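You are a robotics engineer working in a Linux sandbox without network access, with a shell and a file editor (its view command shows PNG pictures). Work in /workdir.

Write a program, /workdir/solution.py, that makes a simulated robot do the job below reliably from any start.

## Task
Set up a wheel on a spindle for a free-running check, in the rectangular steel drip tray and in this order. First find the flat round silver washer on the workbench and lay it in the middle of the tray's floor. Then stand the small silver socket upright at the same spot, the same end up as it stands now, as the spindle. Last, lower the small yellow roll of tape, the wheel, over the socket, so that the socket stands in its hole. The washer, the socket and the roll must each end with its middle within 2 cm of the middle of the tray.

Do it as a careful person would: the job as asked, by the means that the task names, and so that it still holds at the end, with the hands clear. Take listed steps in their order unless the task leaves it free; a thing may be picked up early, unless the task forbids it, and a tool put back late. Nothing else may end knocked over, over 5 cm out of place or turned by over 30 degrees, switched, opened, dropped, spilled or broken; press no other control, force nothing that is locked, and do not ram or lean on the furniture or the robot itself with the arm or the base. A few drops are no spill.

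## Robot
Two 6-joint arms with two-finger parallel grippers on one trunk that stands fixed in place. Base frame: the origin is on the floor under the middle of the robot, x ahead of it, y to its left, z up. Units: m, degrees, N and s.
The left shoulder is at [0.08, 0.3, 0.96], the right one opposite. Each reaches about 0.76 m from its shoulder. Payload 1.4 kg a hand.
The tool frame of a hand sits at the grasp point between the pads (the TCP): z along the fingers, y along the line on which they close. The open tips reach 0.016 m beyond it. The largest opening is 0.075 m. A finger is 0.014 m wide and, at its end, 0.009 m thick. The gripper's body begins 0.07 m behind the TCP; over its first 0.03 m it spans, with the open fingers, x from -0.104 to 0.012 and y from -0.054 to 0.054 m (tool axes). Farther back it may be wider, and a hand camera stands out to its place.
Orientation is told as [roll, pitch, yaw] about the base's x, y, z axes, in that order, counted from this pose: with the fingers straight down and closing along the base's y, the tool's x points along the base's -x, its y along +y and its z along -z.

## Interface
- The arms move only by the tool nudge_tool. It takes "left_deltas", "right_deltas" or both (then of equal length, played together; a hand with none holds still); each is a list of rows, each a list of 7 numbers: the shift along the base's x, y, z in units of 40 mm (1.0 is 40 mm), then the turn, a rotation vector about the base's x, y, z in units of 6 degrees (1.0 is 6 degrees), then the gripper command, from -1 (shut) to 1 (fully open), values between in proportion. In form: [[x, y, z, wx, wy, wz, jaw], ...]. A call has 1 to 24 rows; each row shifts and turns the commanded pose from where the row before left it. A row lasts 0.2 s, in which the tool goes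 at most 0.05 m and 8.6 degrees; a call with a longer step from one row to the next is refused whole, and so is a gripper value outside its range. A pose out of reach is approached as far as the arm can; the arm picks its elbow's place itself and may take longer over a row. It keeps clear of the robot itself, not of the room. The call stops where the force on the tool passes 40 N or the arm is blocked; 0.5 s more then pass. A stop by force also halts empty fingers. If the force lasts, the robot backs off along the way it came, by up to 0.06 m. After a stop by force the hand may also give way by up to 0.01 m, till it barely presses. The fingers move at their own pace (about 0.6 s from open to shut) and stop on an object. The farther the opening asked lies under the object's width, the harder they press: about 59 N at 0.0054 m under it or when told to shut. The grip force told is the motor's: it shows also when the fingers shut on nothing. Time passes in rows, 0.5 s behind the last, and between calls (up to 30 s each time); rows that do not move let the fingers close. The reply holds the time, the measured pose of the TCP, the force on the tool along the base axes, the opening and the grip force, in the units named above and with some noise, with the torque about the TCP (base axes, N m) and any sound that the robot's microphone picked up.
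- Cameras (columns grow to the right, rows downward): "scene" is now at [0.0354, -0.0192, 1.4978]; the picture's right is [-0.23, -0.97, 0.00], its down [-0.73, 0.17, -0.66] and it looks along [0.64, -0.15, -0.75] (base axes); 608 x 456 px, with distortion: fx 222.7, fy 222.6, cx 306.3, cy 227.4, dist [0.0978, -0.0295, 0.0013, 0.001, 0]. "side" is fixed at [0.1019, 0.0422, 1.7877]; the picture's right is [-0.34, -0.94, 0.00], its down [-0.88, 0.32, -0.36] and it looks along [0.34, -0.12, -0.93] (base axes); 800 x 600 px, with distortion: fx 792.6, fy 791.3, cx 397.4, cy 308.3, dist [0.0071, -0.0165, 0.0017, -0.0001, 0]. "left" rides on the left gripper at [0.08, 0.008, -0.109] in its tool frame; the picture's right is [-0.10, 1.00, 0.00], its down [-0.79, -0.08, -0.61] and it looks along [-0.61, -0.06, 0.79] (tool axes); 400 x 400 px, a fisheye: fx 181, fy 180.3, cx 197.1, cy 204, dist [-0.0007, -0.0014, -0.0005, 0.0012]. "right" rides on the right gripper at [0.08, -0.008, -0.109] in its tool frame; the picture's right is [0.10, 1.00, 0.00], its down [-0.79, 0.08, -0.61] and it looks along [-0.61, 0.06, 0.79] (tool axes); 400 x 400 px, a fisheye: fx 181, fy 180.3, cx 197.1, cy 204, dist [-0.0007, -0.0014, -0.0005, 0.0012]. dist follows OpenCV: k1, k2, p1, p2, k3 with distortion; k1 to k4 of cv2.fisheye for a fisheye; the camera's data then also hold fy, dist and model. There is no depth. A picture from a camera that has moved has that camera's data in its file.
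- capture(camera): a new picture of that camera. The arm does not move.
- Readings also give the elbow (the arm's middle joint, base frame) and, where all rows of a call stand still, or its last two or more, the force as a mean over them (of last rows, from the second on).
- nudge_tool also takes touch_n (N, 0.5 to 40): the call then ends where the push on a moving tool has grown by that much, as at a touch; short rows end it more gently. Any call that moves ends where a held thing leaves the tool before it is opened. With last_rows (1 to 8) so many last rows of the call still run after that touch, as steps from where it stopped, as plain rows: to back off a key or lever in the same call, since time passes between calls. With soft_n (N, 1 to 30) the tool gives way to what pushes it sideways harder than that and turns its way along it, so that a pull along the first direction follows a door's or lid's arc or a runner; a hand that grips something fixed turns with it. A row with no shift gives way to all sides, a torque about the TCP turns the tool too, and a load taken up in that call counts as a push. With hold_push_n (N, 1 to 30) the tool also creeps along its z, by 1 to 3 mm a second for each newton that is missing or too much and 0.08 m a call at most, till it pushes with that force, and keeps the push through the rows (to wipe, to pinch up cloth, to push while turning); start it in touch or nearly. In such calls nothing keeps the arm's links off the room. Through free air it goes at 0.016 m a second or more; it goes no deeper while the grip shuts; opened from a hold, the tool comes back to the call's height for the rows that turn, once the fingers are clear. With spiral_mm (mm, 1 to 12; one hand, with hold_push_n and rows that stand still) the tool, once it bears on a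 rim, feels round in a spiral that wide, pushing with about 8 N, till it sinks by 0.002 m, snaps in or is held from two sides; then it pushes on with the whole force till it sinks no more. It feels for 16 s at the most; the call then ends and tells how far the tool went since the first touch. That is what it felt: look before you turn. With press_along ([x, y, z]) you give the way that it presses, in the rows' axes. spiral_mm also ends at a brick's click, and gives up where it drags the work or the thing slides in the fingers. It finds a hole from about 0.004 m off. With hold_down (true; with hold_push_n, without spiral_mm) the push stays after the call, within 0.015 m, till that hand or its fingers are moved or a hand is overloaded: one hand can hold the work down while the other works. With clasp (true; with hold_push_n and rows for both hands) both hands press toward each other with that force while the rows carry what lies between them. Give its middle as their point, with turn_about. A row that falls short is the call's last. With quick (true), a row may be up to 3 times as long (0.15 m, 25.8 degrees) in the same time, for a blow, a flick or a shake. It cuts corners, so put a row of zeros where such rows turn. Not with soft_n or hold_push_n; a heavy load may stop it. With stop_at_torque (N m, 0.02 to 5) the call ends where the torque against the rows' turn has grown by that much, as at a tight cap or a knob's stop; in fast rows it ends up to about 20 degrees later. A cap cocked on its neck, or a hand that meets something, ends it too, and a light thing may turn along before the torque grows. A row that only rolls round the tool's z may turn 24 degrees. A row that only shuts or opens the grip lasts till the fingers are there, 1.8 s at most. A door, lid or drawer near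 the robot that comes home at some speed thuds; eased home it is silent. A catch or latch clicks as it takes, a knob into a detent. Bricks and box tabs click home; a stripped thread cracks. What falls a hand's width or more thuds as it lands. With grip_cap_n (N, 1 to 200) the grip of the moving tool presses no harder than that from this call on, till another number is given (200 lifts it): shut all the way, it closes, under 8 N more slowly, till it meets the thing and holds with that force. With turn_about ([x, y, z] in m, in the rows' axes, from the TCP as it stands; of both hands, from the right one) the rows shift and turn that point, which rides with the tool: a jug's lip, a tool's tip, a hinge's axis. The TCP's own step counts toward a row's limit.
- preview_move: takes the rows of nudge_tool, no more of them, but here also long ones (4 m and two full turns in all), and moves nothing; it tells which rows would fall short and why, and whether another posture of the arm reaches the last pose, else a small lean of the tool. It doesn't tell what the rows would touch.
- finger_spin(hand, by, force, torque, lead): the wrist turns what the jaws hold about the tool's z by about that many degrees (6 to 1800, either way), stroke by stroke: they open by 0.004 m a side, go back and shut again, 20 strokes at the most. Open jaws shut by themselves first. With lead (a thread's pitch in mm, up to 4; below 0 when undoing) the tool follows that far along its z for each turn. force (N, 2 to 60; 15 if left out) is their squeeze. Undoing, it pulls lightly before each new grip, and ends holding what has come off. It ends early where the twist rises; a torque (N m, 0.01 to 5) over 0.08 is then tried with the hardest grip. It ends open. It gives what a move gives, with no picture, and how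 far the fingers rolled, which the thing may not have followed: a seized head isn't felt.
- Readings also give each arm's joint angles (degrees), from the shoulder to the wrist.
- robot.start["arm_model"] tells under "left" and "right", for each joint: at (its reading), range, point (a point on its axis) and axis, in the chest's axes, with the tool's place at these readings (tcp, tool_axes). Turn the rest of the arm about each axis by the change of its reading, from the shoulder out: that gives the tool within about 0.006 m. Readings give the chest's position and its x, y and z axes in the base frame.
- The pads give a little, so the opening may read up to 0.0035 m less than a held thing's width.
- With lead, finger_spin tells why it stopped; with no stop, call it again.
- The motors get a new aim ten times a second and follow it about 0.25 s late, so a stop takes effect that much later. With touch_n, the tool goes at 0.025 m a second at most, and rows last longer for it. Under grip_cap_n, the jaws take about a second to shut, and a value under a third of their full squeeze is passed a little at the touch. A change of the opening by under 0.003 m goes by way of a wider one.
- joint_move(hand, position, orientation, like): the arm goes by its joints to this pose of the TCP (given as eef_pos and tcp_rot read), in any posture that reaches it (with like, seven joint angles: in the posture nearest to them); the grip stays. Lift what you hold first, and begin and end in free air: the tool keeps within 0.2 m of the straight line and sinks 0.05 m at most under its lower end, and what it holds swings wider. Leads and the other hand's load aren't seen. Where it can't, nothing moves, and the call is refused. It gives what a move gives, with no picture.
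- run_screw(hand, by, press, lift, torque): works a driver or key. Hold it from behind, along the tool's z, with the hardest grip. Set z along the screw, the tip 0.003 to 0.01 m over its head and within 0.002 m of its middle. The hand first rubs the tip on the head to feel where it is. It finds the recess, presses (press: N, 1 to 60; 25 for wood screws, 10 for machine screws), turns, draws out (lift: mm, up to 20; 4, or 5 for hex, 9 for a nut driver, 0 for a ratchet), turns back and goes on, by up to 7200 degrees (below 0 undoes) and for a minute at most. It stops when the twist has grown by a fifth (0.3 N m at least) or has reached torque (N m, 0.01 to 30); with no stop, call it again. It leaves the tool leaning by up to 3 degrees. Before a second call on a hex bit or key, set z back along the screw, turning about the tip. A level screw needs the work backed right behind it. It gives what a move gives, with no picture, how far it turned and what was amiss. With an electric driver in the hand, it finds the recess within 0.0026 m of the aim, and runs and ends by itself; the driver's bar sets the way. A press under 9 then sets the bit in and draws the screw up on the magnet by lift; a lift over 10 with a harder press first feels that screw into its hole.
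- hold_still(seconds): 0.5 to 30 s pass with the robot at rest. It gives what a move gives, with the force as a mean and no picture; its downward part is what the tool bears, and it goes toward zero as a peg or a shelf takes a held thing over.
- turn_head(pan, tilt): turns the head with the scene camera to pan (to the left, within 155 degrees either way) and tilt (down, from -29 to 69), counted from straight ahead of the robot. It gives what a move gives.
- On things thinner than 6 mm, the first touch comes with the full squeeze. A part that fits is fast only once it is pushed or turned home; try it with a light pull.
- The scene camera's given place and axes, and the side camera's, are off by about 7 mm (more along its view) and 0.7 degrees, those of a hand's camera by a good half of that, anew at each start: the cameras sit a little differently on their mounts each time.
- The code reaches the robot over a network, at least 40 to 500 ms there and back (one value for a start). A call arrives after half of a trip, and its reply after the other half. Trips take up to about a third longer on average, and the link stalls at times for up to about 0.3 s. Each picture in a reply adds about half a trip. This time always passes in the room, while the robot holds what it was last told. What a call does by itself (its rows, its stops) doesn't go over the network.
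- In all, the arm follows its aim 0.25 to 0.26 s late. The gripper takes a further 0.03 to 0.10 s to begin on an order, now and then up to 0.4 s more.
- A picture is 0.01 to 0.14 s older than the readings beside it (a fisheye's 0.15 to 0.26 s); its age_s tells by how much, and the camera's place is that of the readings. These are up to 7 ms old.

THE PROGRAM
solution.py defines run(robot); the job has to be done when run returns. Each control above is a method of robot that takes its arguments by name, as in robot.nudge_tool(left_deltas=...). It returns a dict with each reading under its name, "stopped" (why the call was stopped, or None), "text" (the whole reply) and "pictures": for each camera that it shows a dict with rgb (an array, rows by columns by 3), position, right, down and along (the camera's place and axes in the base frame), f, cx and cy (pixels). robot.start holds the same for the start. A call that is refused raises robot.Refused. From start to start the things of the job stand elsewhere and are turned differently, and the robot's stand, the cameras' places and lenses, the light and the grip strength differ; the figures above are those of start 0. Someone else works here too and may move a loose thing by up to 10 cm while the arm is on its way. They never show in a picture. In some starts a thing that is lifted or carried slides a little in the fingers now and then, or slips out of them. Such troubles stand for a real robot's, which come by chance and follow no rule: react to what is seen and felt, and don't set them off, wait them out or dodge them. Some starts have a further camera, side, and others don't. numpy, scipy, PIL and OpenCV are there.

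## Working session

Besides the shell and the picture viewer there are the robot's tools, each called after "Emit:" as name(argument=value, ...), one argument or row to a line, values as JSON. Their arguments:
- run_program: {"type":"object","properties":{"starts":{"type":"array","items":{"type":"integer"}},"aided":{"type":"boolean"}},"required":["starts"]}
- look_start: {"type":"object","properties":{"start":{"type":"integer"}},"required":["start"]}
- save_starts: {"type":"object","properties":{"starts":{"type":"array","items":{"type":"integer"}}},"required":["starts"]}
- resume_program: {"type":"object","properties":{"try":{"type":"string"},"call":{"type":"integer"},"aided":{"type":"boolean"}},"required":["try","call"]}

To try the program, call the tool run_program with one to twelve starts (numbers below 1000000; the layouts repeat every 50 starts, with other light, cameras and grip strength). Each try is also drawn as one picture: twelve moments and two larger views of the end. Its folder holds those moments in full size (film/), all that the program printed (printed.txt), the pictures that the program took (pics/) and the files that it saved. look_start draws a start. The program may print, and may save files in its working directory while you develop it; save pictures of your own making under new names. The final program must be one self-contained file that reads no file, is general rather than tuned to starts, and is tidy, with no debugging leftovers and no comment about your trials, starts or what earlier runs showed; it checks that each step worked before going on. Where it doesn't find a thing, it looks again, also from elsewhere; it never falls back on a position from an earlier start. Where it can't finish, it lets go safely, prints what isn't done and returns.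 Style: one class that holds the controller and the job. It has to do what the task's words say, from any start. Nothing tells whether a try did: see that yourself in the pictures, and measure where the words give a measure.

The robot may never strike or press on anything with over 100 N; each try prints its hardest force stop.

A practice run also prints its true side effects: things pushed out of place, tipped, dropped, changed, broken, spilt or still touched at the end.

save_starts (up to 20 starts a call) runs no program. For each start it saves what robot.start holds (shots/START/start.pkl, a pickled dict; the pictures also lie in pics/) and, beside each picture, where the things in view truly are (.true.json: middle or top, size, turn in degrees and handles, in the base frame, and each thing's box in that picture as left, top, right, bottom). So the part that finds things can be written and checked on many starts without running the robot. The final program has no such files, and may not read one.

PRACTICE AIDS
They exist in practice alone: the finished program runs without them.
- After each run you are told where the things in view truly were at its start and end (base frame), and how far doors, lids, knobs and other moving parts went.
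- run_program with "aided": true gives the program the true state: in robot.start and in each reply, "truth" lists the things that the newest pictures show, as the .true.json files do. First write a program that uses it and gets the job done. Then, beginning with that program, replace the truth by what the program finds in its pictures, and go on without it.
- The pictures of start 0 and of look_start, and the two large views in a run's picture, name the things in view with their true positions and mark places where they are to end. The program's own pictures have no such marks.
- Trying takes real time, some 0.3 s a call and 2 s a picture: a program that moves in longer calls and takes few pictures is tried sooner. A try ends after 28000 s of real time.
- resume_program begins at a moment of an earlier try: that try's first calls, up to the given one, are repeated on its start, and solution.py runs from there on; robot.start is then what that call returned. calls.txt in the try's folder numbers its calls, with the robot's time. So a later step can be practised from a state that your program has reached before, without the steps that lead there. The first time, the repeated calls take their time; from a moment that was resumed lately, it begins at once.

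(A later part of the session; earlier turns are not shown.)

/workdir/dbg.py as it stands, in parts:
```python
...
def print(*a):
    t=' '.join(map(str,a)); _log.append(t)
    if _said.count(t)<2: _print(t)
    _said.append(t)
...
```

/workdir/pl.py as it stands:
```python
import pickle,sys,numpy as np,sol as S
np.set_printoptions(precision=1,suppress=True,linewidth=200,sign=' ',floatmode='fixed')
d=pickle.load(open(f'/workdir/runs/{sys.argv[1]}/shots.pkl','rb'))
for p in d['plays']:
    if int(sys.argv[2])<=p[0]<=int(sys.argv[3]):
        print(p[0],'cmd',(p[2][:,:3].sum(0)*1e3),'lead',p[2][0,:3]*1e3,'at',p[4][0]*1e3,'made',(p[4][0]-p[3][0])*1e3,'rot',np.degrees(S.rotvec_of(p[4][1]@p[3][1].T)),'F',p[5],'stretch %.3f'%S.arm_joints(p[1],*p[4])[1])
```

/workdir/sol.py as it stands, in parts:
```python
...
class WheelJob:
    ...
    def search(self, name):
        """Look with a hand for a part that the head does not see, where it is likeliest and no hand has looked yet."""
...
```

```bash
cd /workdir && n=$(grep -n "Setback" runs/041_start708/log.txt | head -1 | cut -d: -f1); sed -n "$((n-14)),$((n+14))p" runs/041_start708/log.txt | sed -E 's/ tw \[[^]]*\]//; s/ +/ /g; s/\[ /[/g' | cut -c1-130; c=$(sed -n "$((n-1))p" runs/041_start708/log.txt | sed -E 's/^\[ *([0-9]+)\].*/\1/'); python3 pl.py 041_start708 $((c-8)) $((c+8))
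```

```text
[26] route washer right cost 9.4 head/lean - 12/44 tray
[28] #6 r [581.6 29.3 951.5] b [6.9 -10.5 -6.4] w 22.5 tray 0.89 0.79 
[28] held q off [4.9 15.9] err [-0.9 0.2 1.7] tilt 7
[30] #7 r [591.4 37.5 886.4] b [6.9 -10.5 -6.4] w 22.5 
[30] held q off [4.9 15.9] err [-0.2 0.4 1.6] tilt 7
[31] sink False at [2.5 1.1 0.3] short [-6.7]
[34] #8 r [577.5 28.0 946.0] b [6.6 -10.8 -7.1] w 37.7 tray 0.89 0.85 
[34] washer r0.015 q 0.69 [603.3 41.1 855.2] err [2.4 1.5 0.2] tilt 0
[34] put done q 0.69
[34] route socket left cost 21.5 head/lean -11/56 -6/52 tray
[38] #9 l [493.7 86.0 976.3] b [-0.2 -6.9 4.0] w 75.1 tray 0.91 0.86 
[38] route socket left cost 36.9 head/lean -11/56 -6/52 tray
[41] #10 l [721.1 290.6 962.8] b [-0.3 -8.2 7.5] w 37.8 tray 0.91 0.28 
[41] socket r0.04 q 0.65 [753.9 285.4 864.0] err [3.8 -2.2 0.0] tilt 0
Setback: the left hand did not get where it was sent.
[45] route socket left cost 26.5 head/lean -11/56 4/52 tray
[48] #11 l [488.2 79.2 978.7] b [-0.3 -8.1 3.5] w 37.8 tray 0.91 0.85 
[48] route socket left cost 52.6 head/lean -11/56 4/52 tray
[51] #12 l [721.3 286.9 963.2] b [0.9 -8.0 5.8] w 37.8 tray 0.93 0.28 
[51] socket r0.04 q 0.67 [754.0 284.4 864.0] err [3.9 -3.3 0.0] tilt 0
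[53] #13 l [734.5 286.1 913.2] b [0.9 -8.0 5.9] w 37.8 
[53] socket follow q 0.58 [754.2 284.2 864.0] err [4.2 -3.5 0.0] tilt 0
[56] sink False at [-2.6 0.6 -4.5] short [-4.4 -11.6]
[57] #14 l [741.7 286.8 871.2] b [0.9 -8.0 6.4] w 37.8 
[57] socket follow q 0.42 0.42 [754.0 284.1 864.0] err [3.9 -3.5 0.0] tilt 0
[66] sink False at [-2.4 0.3 -7.5] short [4.2 1.4 -2.5 -1.9 -7.5]
[67] #15 l [741.6 286.4 868.2] b [0.9 -8.0 5.3] w 37.8 
[67] socket follow q 0.41 0.41 [753.7 283.9 864.0] err [3.6 -3.8 0.0] tilt 0
[74] sink False at [-6.1 0.1 -1.4] short [6.5 9.0]
33 cmd [-13.3  -6.5  85.5] lead [ 1.0  2.6  5.4] at [ 570.9   38.8  953.1] made [-15.1  -9.7  73.8] rot [-0.4  0.9  0.1] F [-2.1, -1.7, -3.4] stretch 0.506
36 cmd [-326.4 -599.8   41.8] lead [-0.8 -3.3 -2.1] at [ 241.4 -557.1 1003.8] made [-329.5 -595.9   50.7] rot [  9.7  22.1 -65.8] F [-1.0, 3.5, -1.7] stretch 0.376
37 cmd [ 241.1 -478.8  -23.4] lead [ 1.9 -0.1  0.0] at [ 493.9   92.9  972.3] made [ 241.4 -475.9  -21.1] rot [  0.3  -3.3 -80.5] F [-6.0, 3.0, -2.5] stretch 0.475
39 cmd [ 0.0  0.0  0.0] lead [ 0.0  0.0  0.0] at [ 493.9   92.7  972.3] made [ 0.0 -0.2  0.0] rot [-0.1  0.0 -0.1] F [-5.1, 2.3, -1.4] stretch 0.475
40 cmd [228.4 208.5 -21.1] lead [ 3.8  0.2 -0.5] at [ 721.4  298.8  955.3] made [227.5 206.1 -17.0] rot [ -9.3 -28.3  14.7] F [-4.8, -0.5, 1.5] stretch 0.508
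42 cmd [ 12.6  -5.6 -66.6] lead [ -0.1  -2.6 -15.7] at [ 735.0  294.6  892.5] made [ 13.6  -4.2 -62.8] rot [-1.1  0.8  0.4] F [0.7, 0.5, 1.7] stretch 0.506
43 cmd [-1.6  2.0 11.3] lead [-0.7  0.9 -0.7] at [ 733.7  295.3  891.4] made [-1.3  0.7 -1.1] rot [ 0.0  0.4  0.0] F [2.8, -0.6, 0.7] stretch 0.506
44 cmd [  0.3   0.4  13.0] lead [ 0.0 -0.1 -0.0] at [ 731.7  296.1  891.6] made [-2.0  0.8  0.2] rot [ 0.0  0.1  0.1] F [7.4, 0.3, -1.3] stretch 0.504
46 cmd [-18.5   0.7  61.0] lead [-0.9  0.6 -0.4] at [ 715.6  296.0  951.4] made [-16.1  -0.1  59.8] rot [-0.0  0.2  0.0] F [1.0, -0.3, -1.2] stretch 0.507
47 cmd [-226.0 -207.8   16.7] lead [-2.1 -1.9 -1.9] at [ 488.5   87.3  975.2] made [-227.1 -208.7   23.8] rot [ 10.2  26.9 -15.7] F [0.3, -0.1, -2.2] stretch 0.475
49 cmd [ 0.0  0.0  0.0] lead [ 0.0  0.0  0.0] at [ 488.6   87.3  975.6] made [ 0.1  0.0  0.4] rot [-0.0 -0.1 -0.0] F [-0.9, -1.0, -1.8] stretch 0.475
```

```bash
cd /workdir && cp sol.py solution.py && md5sum solution.py && mkdir -p old/v10 && cp s_*.py dbg.py sol.py old/v10/
```

```text
6e8b13f2d6080935f6a289d4909ea441  solution.py
```

Emit:
run_program(
  starts=[40,41,42,43,44,45,46,47,48,49],
  aided=false,
)

```text
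start 40: the program ran to its end; ended at 168 s after 107 calls; force stops 0; side effects: none; picture: runs/042_start40/film.png
truly, at the start (base frame, m): washer middle [0.581, -0.24, 0.851], turned 47.0 degrees; drip tray top [0.523, 0.015, 0.854], turned 176.0 degrees; socket middle [0.617, 0.159, 0.864], turned 41.0 degrees; insulating tape middle [0.519, 0.268, 0.859], turned 66.0 degrees; drip tray middle [0.523, 0.015, 0.875], turned 176.0 degrees; filter bowl middle [0.74, 0.325, 0.91], turned -90.0 degrees; scouring pad middle [0.745, -0.305, 0.855]; sponge middle [0.74, 0.47, 0.866]; metal sleeve middle [0.74, -0.085, 0.905], turned -78.0 degrees; metal sleeve middle [0.8, -0.175, 0.905], turned -88.0 degrees
truly, at the end (base frame, m): washer middle [0.526, 0.012, 0.855], turned 108.0 degrees; drip tray top [0.523, 0.015, 0.854], turned 176.0 degrees; socket middle [0.525, 0.014, 0.871], turned -12.0 degrees; insulating tape middle [0.525, 0.014, 0.863], turned 39.0 degrees
truly, parts that move: sander trigger turns from 0 (shut) to 6 (open) degrees: -0 at the start, -0 to -0 on the way, -0 at the end
The wheel is on its spindle.

start 41: the program ran to its end; ended at 244 s after 139 calls; force stops 0; side effects: none; picture: runs/042_start41/film.png
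truly, at the start (base frame, m): washer middle [0.43, -0.349, 0.851], turned -51.0 degrees; drip tray top [0.547, -0.145, 0.854], turned -85.0 degrees; socket middle [0.582, 0.265, 0.864], turned 75.0 degrees; insulating tape middle [0.508, 0.159, 0.859], turned -79.0 degrees; drip tray middle [0.547, -0.145, 0.875], turned -85.0 degrees; filter bowl middle [0.74, 0.275, 0.91], turned -90.0 degrees; scouring pad middle [0.745, -0.355, 0.855]; sponge middle [0.74, 0.42, 0.866]; metal sleeve middle [0.74, -0.135, 0.905], turned -78.0 degrees; metal sleeve middle [0.8, -0.225, 0.905], turned -88.0 degrees
truly, at the end (base frame, m): washer middle [0.551, -0.145, 0.855], turned -27.0 degrees; drip tray top [0.547, -0.145, 0.854], turned -85.0 degrees; socket middle [0.554, -0.145, 0.871], turned 21.0 degrees; insulating tape middle [0.557, -0.145, 0.863], turned -117.0 degrees
The wheel is on its spindle.

start 42: the program ran to its end; ended at 273 s after 188 calls; force stops 0; side effects: none; picture: runs/042_start42/film.png
truly, at the start (base frame, m): washer middle [0.438, -0.345, 0.851], turned 101.0 degrees; drip tray top [0.526, -0.062, 0.854], turned -77.0 degrees; socket middle [0.64, 0.153, 0.864], turned -104.0 degrees; insulating tape middle [0.523, 0.165, 0.859], turned -3.0 degrees; drip tray middle [0.526, -0.062, 0.875], turned -77.0 degrees; filter bowl middle [0.74, 0.275, 0.91], turned -90.0 degrees; scouring pad middle [0.745, -0.355, 0.855]; sponge middle [0.74, 0.42, 0.866]; metal sleeve middle [0.74, -0.135, 0.905], turned -78.0 degrees; metal sleeve middle [0.8, -0.225, 0.905], turned -88.0 degrees
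truly, at the end (base frame, m): washer middle [0.534, -0.063, 0.855], turned 134.0 degrees; drip tray top [0.526, -0.062, 0.854], turned -77.0 degrees; socket middle [0.535, -0.066, 0.871], turned -65.0 degrees; insulating tape middle [0.532, -0.065, 0.863], turned 6.0 degrees
Setback: the right arm stopped in row 13 (right hand): the held thing left the tool; the commanded pose is now the measured one.
Setback: the right arm stopped in row 3 (right hand): the held thing left the tool; the commanded pose is now the measured one.
The wheel is on its spindle.

start 43: the program ran to its end; ended at 194 s after 125 calls; force stops 0; side effects: none; picture: runs/042_start43/film.png
truly, at the start (base frame, m): washer middle [0.411, -0.386, 0.851], turned -151.0 degrees; drip tray top [0.48, 0.012, 0.854], turned -92.0 degrees; socket middle [0.598, 0.191, 0.864], turned -142.0 degrees; insulating tape middle [0.494, 0.332, 0.859], turned 70.0 degrees; filter bowl middle [0.69, 0.325, 0.91], turned -90.0 degrees; drip tray middle [0.48, 0.012, 0.875], turned -92.0 degrees; sponge middle [0.69, 0.47, 0.866]; dust cap middle [0.72, -0.58, 0.858], turned -90.0 degrees; filter bowl middle [0.8, 0.34, 0.91], turned -90.0 degrees; filter housing middle [0.755, 0.115, 0.995], turned -86.0 degrees; scouring pad middle [0.695, -0.305, 0.855]
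truly, at the end (base frame, m): washer middle [0.482, 0.007, 0.855], turned -120.0 degrees; drip tray top [0.48, 0.012, 0.854], turned -92.0 degrees; socket middle [0.481, 0.008, 0.871], turned -134.0 degrees; insulating tape middle [0.479, 0.012, 0.863], turned 41.0 degrees
Setback: the left arm stopped in row 5 (left hand): the held thing left the tool; the commanded pose is now the measured one.
The wheel is on its spindle.

start 44: the program ran to its end; ended at 206 s after 139 calls; force stops 0; side effects: none; picture: runs/042_start44/film.png
truly, at the start (base frame, m): washer middle [0.601, -0.239, 0.851], turned -114.0 degrees; drip tray top [0.462, 0.062, 0.854], turned -178.0 degrees; socket middle [0.573, 0.265, 0.864], turned -103.0 degrees; insulating tape middle [0.5, 0.369, 0.859], turned -115.0 degrees; drip tray middle [0.462, 0.062, 0.875], turned -178.0 degrees; scouring pad middle [0.695, -0.255, 0.855]; filter bowl middle [0.69, 0.375, 0.91], turned -90.0 degrees; sponge middle [0.69, 0.52, 0.866]; filter housing middle [0.755, 0.165, 0.995], turned -86.0 degrees; metal sleeve middle [0.75, -0.125, 0.905], turned -88.0 degrees; metal sleeve middle [0.69, -0.035, 0.905], turned -78.0 degrees; dust cap middle [0.72, -0.53, 0.858], turned -90.0 degrees; filter bowl middle [0.8, 0.39, 0.91], turned -90.0 degrees
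truly, at the end (base frame, m): washer middle [0.468, 0.06, 0.855], turned -33.0 degrees; drip tray top [0.462, 0.062, 0.854], turned -178.0 degrees; socket middle [0.467, 0.061, 0.871], turned -121.0 degrees; insulating tape middle [0.467, 0.062, 0.863], turned -155.0 degrees
truly, parts that move: sander trigger turns from 0 (shut) to 6 (open) degrees: -0 at the start, -0 to -0 on the way, -0 at the end
Setback: the right arm stopped in row 3 (right hand): the held thing left the tool; the commanded pose is now the measured one.
The wheel is on its spindle.

start 45: the program ran to its end; ended at 202 s after 131 calls; force stops 0; side effects: none; picture: runs/042_start45/film.png
truly, at the start (base frame, m): washer middle [0.555, -0.377, 0.851], turned -35.0 degrees; drip tray top [0.495, -0.032, 0.854], turned -82.0 degrees; socket middle [0.588, 0.28, 0.864], turned 41.0 degrees; insulating tape middle [0.421, 0.322, 0.859], turned 51.0 degrees; dust cap middle [0.72, -0.58, 0.858], turned -90.0 degrees; drip tray middle [0.495, -0.032, 0.875], turned -82.0 degrees; filter bowl middle [0.69, 0.325, 0.91], turned -90.0 degrees; scouring pad middle [0.695, -0.305, 0.855]; sponge middle [0.69, 0.47, 0.866]
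truly, at the end (base frame, m): washer middle [0.499, -0.038, 0.855], turned -18.0 degrees; drip tray top [0.495, -0.032, 0.854], turned -82.0 degrees; socket middle [0.503, -0.037, 0.871], turned 54.0 degrees; insulating tape middle [0.502, -0.037, 0.863], turned -1.0 degrees
truly, parts that move: sander trigger turns from 0 (shut) to 6 (open) degrees: -0 at the start, -0 to -0 on the way, -0 at the end
Setback: the right arm stopped in row 3 (right hand): the held thing left the tool; the commanded pose is now the measured one.
The wheel is on its spindle.

start 46: the program ran to its end; ended at 153 s after 102 calls; force stops 0; side effects: none; picture: runs/042_start46/film.png
truly, at the start (base frame, m): washer middle [0.599, -0.279, 0.851], turned 171.0 degrees; drip tray top [0.581, -0.034, 0.854], turned -74.0 degrees; socket middle [0.603, 0.285, 0.864], turned -29.0 degrees; insulating tape middle [0.493, 0.278, 0.859], turned -139.0 degrees; drip tray middle [0.581, -0.034, 0.875], turned -74.0 degrees; filter bowl middle [0.79, 0.325, 0.91], turned -90.0 degrees; scouring pad middle [0.795, -0.305, 0.855]; sponge middle [0.79, 0.47, 0.866]; metal sleeve middle [0.79, -0.085, 0.905], turned -78.0 degrees
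truly, at the end (base frame, m): washer middle [0.585, -0.036, 0.855], turned -176.0 degrees; drip tray top [0.581, -0.034, 0.854], turned -74.0 degrees; socket middle [0.579, -0.034, 0.871], turned -11.0 degrees; insulating tape middle [0.578, -0.035, 0.865], turned -137.0 degrees
truly, parts that move: sander trigger turns from 0 (shut) to 6 (open) degrees: -0 at the start, -0 to -0 on the way, -0 at the end; tare key slides from 0 (shut) to 2 (open) mm: -0 at the start, -0 to -0 on the way, -0 at the end
The wheel is on its spindle.

start 47: the program ran to its end; ended at 152 s after 99 calls; force stops 0; side effects: none; picture: runs/042_start47/film.png
truly, at the start (base frame, m): washer middle [0.562, -0.208, 0.851], turned 109.0 degrees; drip tray top [0.479, 0.035, 0.854], turned -98.0 degrees; socket middle [0.598, 0.263, 0.864], turned -31.0 degrees; insulating tape middle [0.47, 0.341, 0.859], turned 17.0 degrees; drip tray middle [0.479, 0.035, 0.875], turned -98.0 degrees; scouring pad middle [0.695, -0.255, 0.855]; filter bowl middle [0.69, 0.375, 0.91], turned -90.0 degrees; sponge middle [0.69, 0.52, 0.866]; filter housing middle [0.755, 0.165, 0.995], turned -86.0 degrees; metal sleeve middle [0.75, -0.125, 0.905], turned -88.0 degrees; metal sleeve middle [0.69, -0.035, 0.905], turned -78.0 degrees; dust cap middle [0.72, -0.53, 0.858], turned -90.0 degrees; filter bowl middle [0.8, 0.39, 0.91], turned -90.0 degrees
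truly, at the end (base frame, m): washer middle [0.483, 0.032, 0.855], turned 113.0 degrees; drip tray top [0.479, 0.035, 0.854], turned -98.0 degrees; socket middle [0.481, 0.034, 0.871], turned -48.0 degrees; insulating tape middle [0.481, 0.034, 0.863], turned -10.0 degrees
truly, parts that move: sander trigger turns from 0 (shut) to 6 (open) degrees: -0 at the start, -0 to -0 on the way, -0 at the end
The wheel is on its spindle.

start 48: the program ran to its end; ended at 264 s after 165 calls; force stops 0; side effects: none; picture: runs/042_start48/film.png
truly, at the start (base frame, m): washer middle [0.499, -0.289, 0.851], turned -62.0 degrees; drip tray top [0.557, -0.092, 0.854], turned 92.0 degrees; socket middle [0.634, 0.077, 0.864], turned -107.0 degrees; insulating tape middle [0.459, 0.278, 0.859], turned 103.0 degrees; filter bowl middle [0.74, 0.275, 0.91], turned -90.0 degrees; sponge middle [0.74, 0.42, 0.866]; drip tray middle [0.557, -0.092, 0.875], turned 92.0 degrees
truly, at the end (base frame, m): washer middle [0.56, -0.094, 0.855], turned -63.0 degrees; drip tray top [0.558, -0.093, 0.854], turned 92.0 degrees; socket middle [0.567, -0.096, 0.871], turned -77.0 degrees; insulating tape middle [0.563, -0.096, 0.863], turned 87.0 degrees
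Setback: the socket is no longer where it was.
Setback: the socket is no longer where it was.
The wheel is on its spindle.

start 49: the program ran to its end; ended at 184 s after 114 calls; force stops 0; side effects: none; picture: runs/042_start49/film.png
truly, at the start (base frame, m): washer middle [0.484, -0.309, 0.851], turned -50.0 degrees; drip tray top [0.575, -0.032, 0.854], turned 105.0 degrees; socket middle [0.69, 0.282, 0.864], turned 169.0 degrees; insulating tape middle [0.508, 0.332, 0.859], turned -165.0 degrees; drip tray middle [0.575, -0.032, 0.875], turned 105.0 degrees; filter bowl middle [0.79, 0.325, 0.91], turned -90.0 degrees; sponge middle [0.79, 0.47, 0.866]
truly, at the end (base frame, m): washer middle [0.578, -0.033, 0.855], turned -29.0 degrees; drip tray top [0.575, -0.032, 0.854], turned 105.0 degrees; socket middle [0.575, -0.029, 0.871], turned 169.0 degrees; insulating tape middle [0.574, -0.029, 0.863], turned -167.0 degrees
The wheel is on its spindle.
```

```bash
cd /workdir && python3 - <<'E'
import glob,cv2,numpy as np,os
ims=[]
for s in range(40,50):
    p=sorted(x for x in glob.glob(f'runs/042_start{s}/pics/*.png') if 'left' in x or 'right' in x)[-1]
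    im=cv2.imread(p); f=im.astype(int); y=((np.minimum(f[...,1],f[...,2])-f[...,0])>60); y[:150]=0; y[:,:120]=0; y[:,280:]=0
    n,l,st,c=cv2.connectedComponentsWithStats(y.astype(np.uint8)); k=1+st[1:,4].argmax(); x0,y0=(st[k,:2]+st[k,2:4]//2)
    crop=cv2.resize(cv2.getRectSubPix(im,(110,110),(float(x0),float(y0))),(250,250),interpolation=cv2.INTER_CUBIC); cv2.putText(crop,str(s),(4,20),0,.7,(0,0,255),2); ims.append(crop)
cv2.imwrite('v/end.png',np.vstack([np.hstack(ims[:5]),np.hstack(ims[5:])]))
E
for r in 024 025 026 027 036 037 038 039 040 042; do echo -n "$r: $(ls -d runs/${r}_* | wc -l) tries, slips in: "; grep -l "held thing left" runs/${r}_*/printed.txt | sed -E 's/.*start([0-9]+).*/\1/' | tr '\n' ' '; echo; done
for f in $(grep -l "held thing left" runs/0{24,25,26,27,36,37,38,39}_*/log.txt); do echo -n "${f:5:13} "; grep -E "route|shut|held thing left" $f | grep -B2 "held thing left" | sed -E 's/ +/ /g; s/\[ ?[0-9]+\] //; s/Setback: the (left|right) arm stopped in (row [0-9]+).*/SLIP \2/; s/ cost.*//' | tr '\n' '|'; echo; done
```

```text
024: 10 tries, slips in: 
025: 12 tries, slips in: 
026: 12 tries, slips in: 100 
027: 12 tries, slips in: 
036: 12 tries, slips in: 326 329 373 
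037: 12 tries, slips in: 508 510 
038: 12 tries, slips in: 613 619 627 
039: 12 tries, slips in: 634 636 
040: 4 tries, slips in: 708 723 
042: 10 tries, slips in: 42 43 44 45 
026_start100/ shut: w 22.6 F 14.8|route washer right|SLIP row 9|
036_start326/ shut: w 22.7 F 12.9|route washer right|SLIP row 11|
036_start329/ shut: w 22.8 F 14.1|route washer right|SLIP row 12|--|shut: w 60.4 F 26.8|route tape left|SLIP row 7|
036_start373/ shut: w 22.3 F 12.4|route washer right|SLIP row 7|
037_start508/ shut: w 22.3 F 12.9|route washer left|SLIP row 4|
037_start510/ route washer right|shut: w 22.5 F 13.7|SLIP row 5|--|shut: w 22.6 F 13.7|route washer right|SLIP row 11|
038_start613/ shut: w 22.5 F 13.6|route washer right|SLIP row 15|
038_start619/ route socket left|shut: w 18.5 F 29.1|SLIP row 5|
038_start627/ shut: w 22.5 F 11.7|route washer right|SLIP row 12|
039_start634/ shut: w 22.9 F 11.2|route washer right|SLIP row 7|
039_start636/ shut: w 22.6 F 13.1|route washer right|SLIP row 9|Traceback (most recent call last):
  File "<stdin>", line 6, in <module>
ValueError: attempt to get argmax of an empty sequence
```

View /workdir/v/end.png

```text
The path /workdir/v/end.png does not exist. Please provide a valid path.
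```

```bash
cd /workdir && cat runs/0{24,25,26,27}_*/printed.txt | grep Setback | sed -E 's/row [0-9]+//' | cut -c1-90 | sort | uniq -c | sort -rn; echo; for r in 015 016 017 018 019 020 021 022 023 028 029 030 031 032 033; do echo -n "$r: $(ls -d runs/${r}_* | wc -l) tries, slips in: "; grep -l "held thing left" runs/${r}_*/printed.txt | sed -E 's/.*start([0-9]+).*/\1/' | tr '\n' ' '; echo; done; grep -n -A1 '"washer": Simple' old/v5/s_geo.py; python3 - <<'E'
import ast,difflib
def fn(p):
    t=ast.parse(open(p).read()); return {n.name:ast.unparse(n) for n in ast.walk(t) if isinstance(n,ast.FunctionDef)}
a={};[a.update(fn(f'old/v5/{f}.py')) for f in('s_geo','s_job')]; b=fn('sol.py')
for k in('play','set_opening','step','move','sink','lift','rise','travel','pick','grip_position','within_reach'):
    for l in difflib.unified_diff(a.get(k,'').split('\n'),b[k].split('\n'),lineterm='',n=0):
        if l[0] in'+-' and l[1] not in '+-' and '"""' not in l: print(k,l[:170])
E
```

```text
      7 Setback: the washer is no longer where it was.
      4 Setback: the tape is no longer where it was.
      2 Setback: the washer is not where it was expected.
      2 Setback: the right hand met something on its way down.
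      2 Setback: the left hand did not get where it was sent.
      2 Setback: the fingers missed the washer.
      1 Setback: the washer has left its place.
      1 Setback: the tape is not in the fingers.
      1 Setback: the tape came down on something else.
      1 Setback: the socket has left its place.
      1 Setback: the right hand did not get where it was sent.
      1 Setback: the right arm stopped in  (right hand): the held thing left the tool; the command
      1 Setback: the fingers did not come down around the socket.

015: 7 tries, slips in: 30 
016: 8 tries, slips in: 7 
017: 12 tries, slips in: 22 30 
018: 6 tries, slips in: 
019: 6 tries, slips in: 
020: 6 tries, slips in: 27 29 32 
021: 8 tries, slips in: 33 
022: 6 tries, slips in: 26 
023: 4 tries, slips in: 
028: 8 tries, slips in: 131 135 
029: 12 tries, slips in: 153 
030: 12 tries, slips in: 170 
031: 10 tries, slips in: 166 
032: 6 tries, slips in: 
033: 6 tries, slips in: 
19:    "washer": SimpleNamespace(radius=0.012, bore=0.0065, height=0.0025, spare=0.014, grip=0.001, aim=0.0025,
20-                              squeeze=10, slant=0.25, leeway=0.009),
move -        if np.linalg.norm((target - tcp) * [1, 1, 0.4]) < within and np.linalg.norm(rotvec_of(axes @ now.T)) < 6 * within:
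move +        if np.linalg.norm((target - tcp) * [1, 1, 0.4]) < within and angle_between(axes, now) < 6 * within:
travel -    if np.linalg.norm(rotvec_of(axes @ self.pose(hand)[1].T)) > 2:
travel +    if angle_between(axes, self.pose(hand)[1]) > 2:
pick -    if not self.sight(view, name, 0.04):
pick +    if not self.sight(view, name, 0.04) and (not (part.sure and self.wall_hides(view['position'], part.middle))):
pick +        self.searched[name].append((view['position'], part.middle))
pick -    if level_distance(part.middle, planned.middle) > 0.018 or part.up @ planned.up < 0.98 or (self.in_place(name) and (not planned.sure)):
pick +    as_planned = level_distance(part.middle, planned.middle) < 0.018 and part.up @ planned.up > 0.98
pick +    if not as_planned or (self.in_place(name) and (not planned.sure)):
pick +    self.set_down.discard(name)
pick -    self.tried_axes, self.ruled_out[name] = ([], [])
pick +    self.tried_axes, self.ruled_out[name], self.searched[name] = ([], [], [])
```

```bash
cd /workdir && cat > st3.py <<'E'
import glob,re,numpy as np
np.set_printoptions(precision=1,suppress=True,linewidth=200,sign=' ',floatmode='fixed')
rows=[]
for d in sorted(glob.glob('runs/0[234]*_start*/log.txt')):
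    r=int(d[5:8])
    if r<24: continue
    L=open(d).read().split('\n')
    for i,l in enumerate(L):
        m=re.search(r'shut: w (2[23]\.\d) F ([\d.]+)',l)
        if not m: continue
        rt=[x for x in L[:i] if 'route' in x][-1]
        if 'washer' not in rt: continue
        hd,lean=map(float,re.search(r'head/lean (-?\d+)/(-?\d+)',rt).groups())
        h=re.search(r'held q.*off \[(.*?)\] err \[(.*)\] tilt (\d+)',L[i+2])
        if not h: continue
        off=np.array(h[1].split(),float); e=np.array(h[2].split(),float); w=float(re.search(r' w ([\d.]+)',L[i+1])[1])
        c,s=np.cos(np.radians(hd)),np.sin(np.radians(hd))
        slip='held thing left' in ' '.join(L[i+3:i+5])
        rows.append([slip,r,lean,float(m[1]),w,float(m[2]),*off,c*e[0]+s*e[1],e[2],int(h[3])])
        if slip: print(d[5:17],np.array(rows[-1][2:]))
R=np.array(rows); print('lean w_shut w_lifted F offx offz err_along err_z tilt')
for k in 0,1: print(k,(R[:,0]==k).sum(),R[R[:,0]==k,2:].mean(0),R[R[:,0]==k,2:].std(0))
for a,b in((24,27),(28,33),(35,41)): k=(R[:,1]>=a)&(R[:,1]<=b); print(a,k.sum(),R[k,0].sum(),R[k,2:].mean(0))
E
python3 st3.py; python3 pl.py 039_start634 20 34 | cut -c1-175
```

```text
026_start100 [  4.0  22.6  22.6  14.8   1.9  15.1   2.2   3.1   2.0]
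029_start153 [24.0 22.5 22.5 14.4  3.3 16.6 -2.5  2.8  3.0]
030_start170 [20.0 22.5 22.7 13.3  5.1 15.5 -2.8  3.7  2.0]
031_start166 [24.0 22.6 22.6 12.1  5.5 15.5 -3.6  0.4  1.0]
031_start166 [ 24.0  22.5  22.5  13.3   6.0  15.2   0.3  -0.2 179.0]
036_start326 [ 44.0  22.7  22.9  12.9   6.7  14.7   4.6   0.9   2.0]
036_start329 [40.0 22.8 22.8 14.1  6.6 15.4 -1.0  2.7  0.0]
036_start373 [ 32.0  22.3  22.3  12.4   5.5  15.5   4.4   0.5   1.0]
037_start508 [44.0 22.3 22.3 12.9  5.9 15.4 -0.8  0.9  1.0]
037_start510 [ 28.0  22.6  22.6  13.7   6.6  15.0   1.4   1.3   1.0]
038_start613 [ 8.0 22.5 22.5 13.6  5.3 15.1  1.4 -2.0  2.0]
038_start627 [24.0 22.5 22.5 11.7  3.9 16.1  2.2 -0.5  1.0]
039_start634 [24.0 22.9 22.9 11.2  6.5 15.1 -3.8  3.4  1.0]
039_start636 [28.0 22.6 22.6 13.1  5.8 15.4 -0.2  0.7  0.0]
lean w_shut w_lifted F offx offz err_along err_z tilt
0 188 [ 29.0  22.6  22.6  12.2   5.0  15.7   0.3   1.2  10.6] [ 10.1   0.2   0.3   1.6   1.0   0.6   3.3   1.3  39.7]
1 14 [ 26.3  22.6  22.6  13.1   5.3  15.4   0.1   1.3  14.0] [ 11.2   0.2   0.2   1.0   1.3   0.5   2.6   1.6  45.8]
24 49 1.0 [ 27.5  22.6  22.6  12.0   5.0  15.6   0.0   1.3   1.2]
28 90 4.0 [ 29.5  22.6  22.6  12.5   5.0  15.8   0.2   1.2  18.9]
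35 63 9.0 [ 29.0  22.6  22.6  12.2   5.0  15.7   0.7   1.1   6.7]
20 cmd [-0.7 -0.0 -3.0] lead [-0.7 -0.0 -3.0] at [ 532.8 -301.7  873.7] made [-0.2  0.4 -0.2] rot [ 0.0 -0.3  0.0] F [1.9, -1.0, 6.5] stretch 0.405
21 cmd [ 1.2  0.0  5.1] lead [ 1.2  0.0  5.1] at [ 532.6 -302.3  873.9] made [-0.2 -0.6  0.2] rot [ 0.1  0.0 -0.1] F [-5.1, 0.7, 2.3] stretch 0.405
23 cmd [ 0.0  0.0  0.0] lead [ 0.0  0.0  0.0] at [ 533.4 -301.8  874.0] made [ 0.8  0.5  0.1] rot [ 0.1 -0.2 -0.2] F [0.2, -0.5, 3.2] stretch 0.404
24 cmd [  4.3  -0.1 100.4] lead [ 4.3 -0.1 15.2] at [ 534.5 -302.4  957.3] made [ 1.1 -0.6 83.3] rot [-0.1  0.9  0.1] F [-0.3, -0.5, -2.2] stretch 0.446
26 cmd [-81.7 217.3  -0.1] lead [ 0.0  1.2  0.0] at [ 498.2 -204.9  962.0] made [-36.3  97.5   4.7] rot [ 0.6 -0.1 12.4] F [-6.7, -1.2, -3.1] stretch 0.426
28 cmd [ 0.0  0.0  0.0] lead [ 0.0  0.0  0.0] at [ 498.5 -205.6  961.9] made [-0.5 -0.5 -0.4] rot [-0.0  0.2 -0.1] F [-3.4, -0.7, -1.6] stretch 0.426
30 cmd [ 0.0  0.0  0.0] lead [ 0.0  0.0  0.0] at [ 498.6 -205.6  961.9] made [ 0.1  0.0  0.0] rot [ 0.0  0.0  0.0] F [-3.4, -0.7, -0.8] stretch 0.426
31 cmd [-20.1  12.2  -8.8] lead [ 0.3  1.5 -3.1] at [ 477.7 -195.3  953.8] made [-20.9  10.3  -8.1] rot [-15.5   9.1  81.0] F [-5.8, -1.7, -1.9] stretch 0.478
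33 cmd [ -0.3   7.0 -58.7] lead [-0.5 -0.2  6.2] at [ 477.0 -187.8  886.3] made [ -0.7   7.5 -67.5] rot [ 0.5 -4.1  0.2] F [4.0, -0.5, 0.1] stretch 0.432
```

```bash
cd /workdir && ls runs/042_start40/pics | tail -4; python3 - <<'E'
import glob,cv2,numpy as np,os
ims=[]
for s in range(40,50):
    p=sorted((x for x in glob.glob(f'runs/042_start{s}/pics/*.png') if 'left' in x or 'right' in x),key=lambda x:int(os.path.basename(x).split('_')[0]))[-1]
    im=cv2.imread(p); f=im.astype(int); y=((np.minimum(f[...,1],f[...,2])-f[...,0])>40)
    n,l,st,c=cv2.connectedComponentsWithStats(y.astype(np.uint8)); k=1+(st[1:,4]/(30+np.abs(c[1:,0]-200))).argmax(); x0,y0=(st[k,:2]+st[k,2:4]//2)
    crop=cv2.resize(cv2.getRectSubPix(im,(120,120),(float(x0),float(y0))),(250,250),interpolation=cv2.INTER_CUBIC)[::-1,::-1].copy(); cv2.putText(crop,str(s),(4,20),0,.7,(0,0,255),2); ims.append(crop)
cv2.imwrite('v/end.png',np.vstack([np.hstack(ims[:5]),np.hstack(ims[5:])]))
T={40:[(526,12),(523,15),(525,14),(525,14)],41:[(551,-145),(547,-145),(554,-145),(557,-145)],42:[(534,-63),(526,-62),(535,-66),(532,-65)],43:[(482,7),(480,12),(481,8),(479,12)],44:[(468,60),(462,62),(467,61),(467,62)],45:[(499,-38),(495,-32),(503,-37),(502,-37)],46:[(585,-36),(581,-34),(579,-34),(578,-35)],47:[(483,32),(479,35),(481,34),(481,34)],48:[(560,-94),(558,-93),(567,-96),(563,-96)],49:[(578,-33),(575,-32),(575,-29),(574,-29)]}
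for s,(w,t,k,r) in T.items(): print(s,[round(float(np.hypot(*np.subtract(a,b))),1) for a,b in((w,t),(k,t),(r,t),(r,k))])
E
```

```text
116_left.json
116_left.png
129_left.json
129_left.png
40 [4.2, 2.2, 2.2, 0.0]
41 [4.0, 7.0, 10.0, 3.0]
42 [8.1, 9.8, 6.7, 3.2]
43 [5.4, 4.1, 1.0, 4.5]
44 [6.3, 5.1, 5.0, 1.0]
45 [7.2, 9.4, 8.6, 1.0]
46 [4.5, 2.0, 3.2, 1.4]
47 [5.0, 2.2, 2.2, 0.0]
48 [2.2, 9.5, 5.8, 4.0]
49 [3.2, 3.0, 3.2, 1.0]
```

View /workdir/v/end.png

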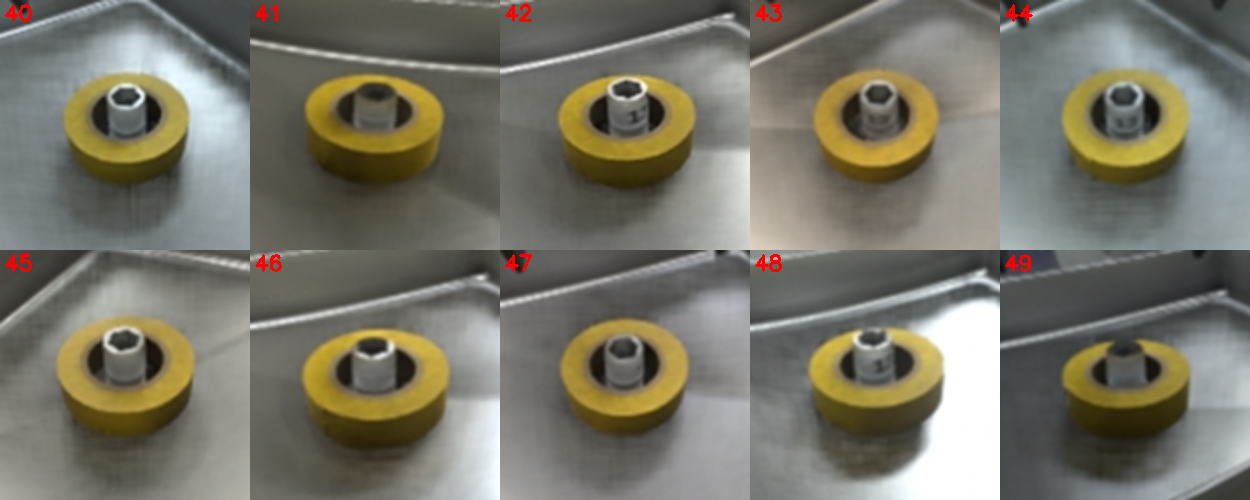

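```bash
cd /workdir && md5sum solution.py sol.py && python3 -m py_compile solution.py && echo compiled && wc -l solution.py && grep -n "^class \|^def \|^import \|^from " solution.py && (grep -n -i "open(\|pickle\|imwrite\|imread\|truth\|dbg\|debug" solution.py || echo "no file access / truth / debug")
```

```text
6e8b13f2d6080935f6a289d4909ea441  solution.py
6e8b13f2d6080935f6a289d4909ea441  sol.py
compiled
1335 solution.py
7:from functools import partial
8:from types import SimpleNamespace
10:import cv2
11:import numpy as np
12:from scipy.spatial.transform import Rotation
60:def turn(rotvec):
64:def rotvec_of(matrix):
68:def angle_between(axes, others):
72:def yaw_matrix(angle):
76:def bearing(v):
80:def level_distance(a, b):
84:def unit(v):
88:def dot(a, b):
92:def grid(*axes):
96:def ring(radius, height, count, first=0, last=360):
102:def disc(centre, radius, step=0.0015):
109:def frame(up, toward):
115:def tool_axes(heading, lean):
120:def grip_position(name, middle, axes):
127:def creep(axes):
132:def hold_up(pressed, sent, made):
138:def half_height(name, up):
143:def seated(up):
148:def span(name, up):
153:def is_lying(up):
157:def earlier_parts(name):
161:def arm_joints(hand, tcp, axes):
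180:def swing(joints, others):
185:def hand_balls(opening):
191:def map_value(layer, points):
199:def make_view(picture):
214:def project(view, points):
234:def sample(image, pixels):
239:def silhouette(view, corners):
246:def hide(view, bodies):
251:def hand_bodies(tcp, axes, opening):
256:def part_body(name, middle, up, margin):
262:def tray_body(tray, margin=0.005):
266:def tray_walls(tray):
278:def curve(points, along, out, sign=0, weight=1.0):
285:def joined(curves):
289:def arc(radius, height, count, first=0, last=360, weight=1.0):
294:def tray_outline(eye, spacing=0.01):
310:def part_outline(name, eye):
329:def finger_outline(opening):
340:def edge_field(view, blur, channel="grey", faint=3.0):
348:def short_edges(field):
358:def outline_scores(view, field, outline, centres, rotations):
372:def match_edges(view, channel, outline, centre, rotation, reach):
396:def fit_pose(view, outline_for, centre, rotation, spread, reaches, channel="grey", start=(0,) * 6, pivot=None,
429:def best_apart(scores, places, count, apart):
438:def search_tray(view):
455:def track_tray(view, tray, tcp, spread):
468:def fit_fingers(view, opening):
481:def surroundings(view, name, fit):
488:def fit_part(view, name, middles, ups):
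511:def likeliest_fit(fits):
522:def on_ray(view, fit, planes):
531:def socket_top(view, fit):
545:def shade_pattern(name):
561:def shade_scores(view, name, places):
574:def map_pixels(view):
578:def wide_patches(cells, anchor):
586:def bare_bench(view, tray):
603:def clutter(view, bench):
610:def distance_to(cells):
616:class WheelJob:
1334:def run(robot):
no file access / truth / debug
```

View /workdir/v/end.png

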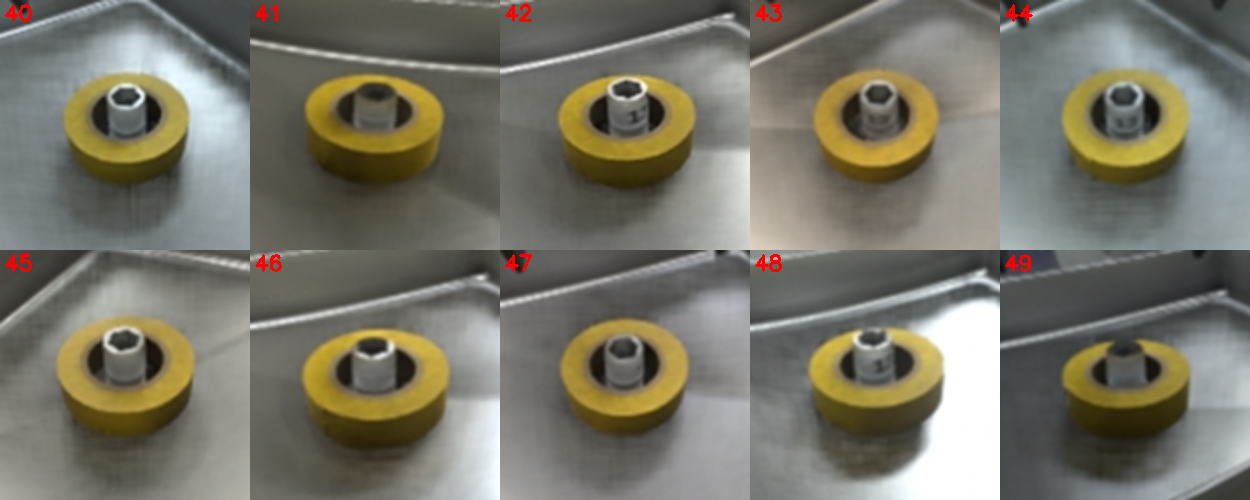

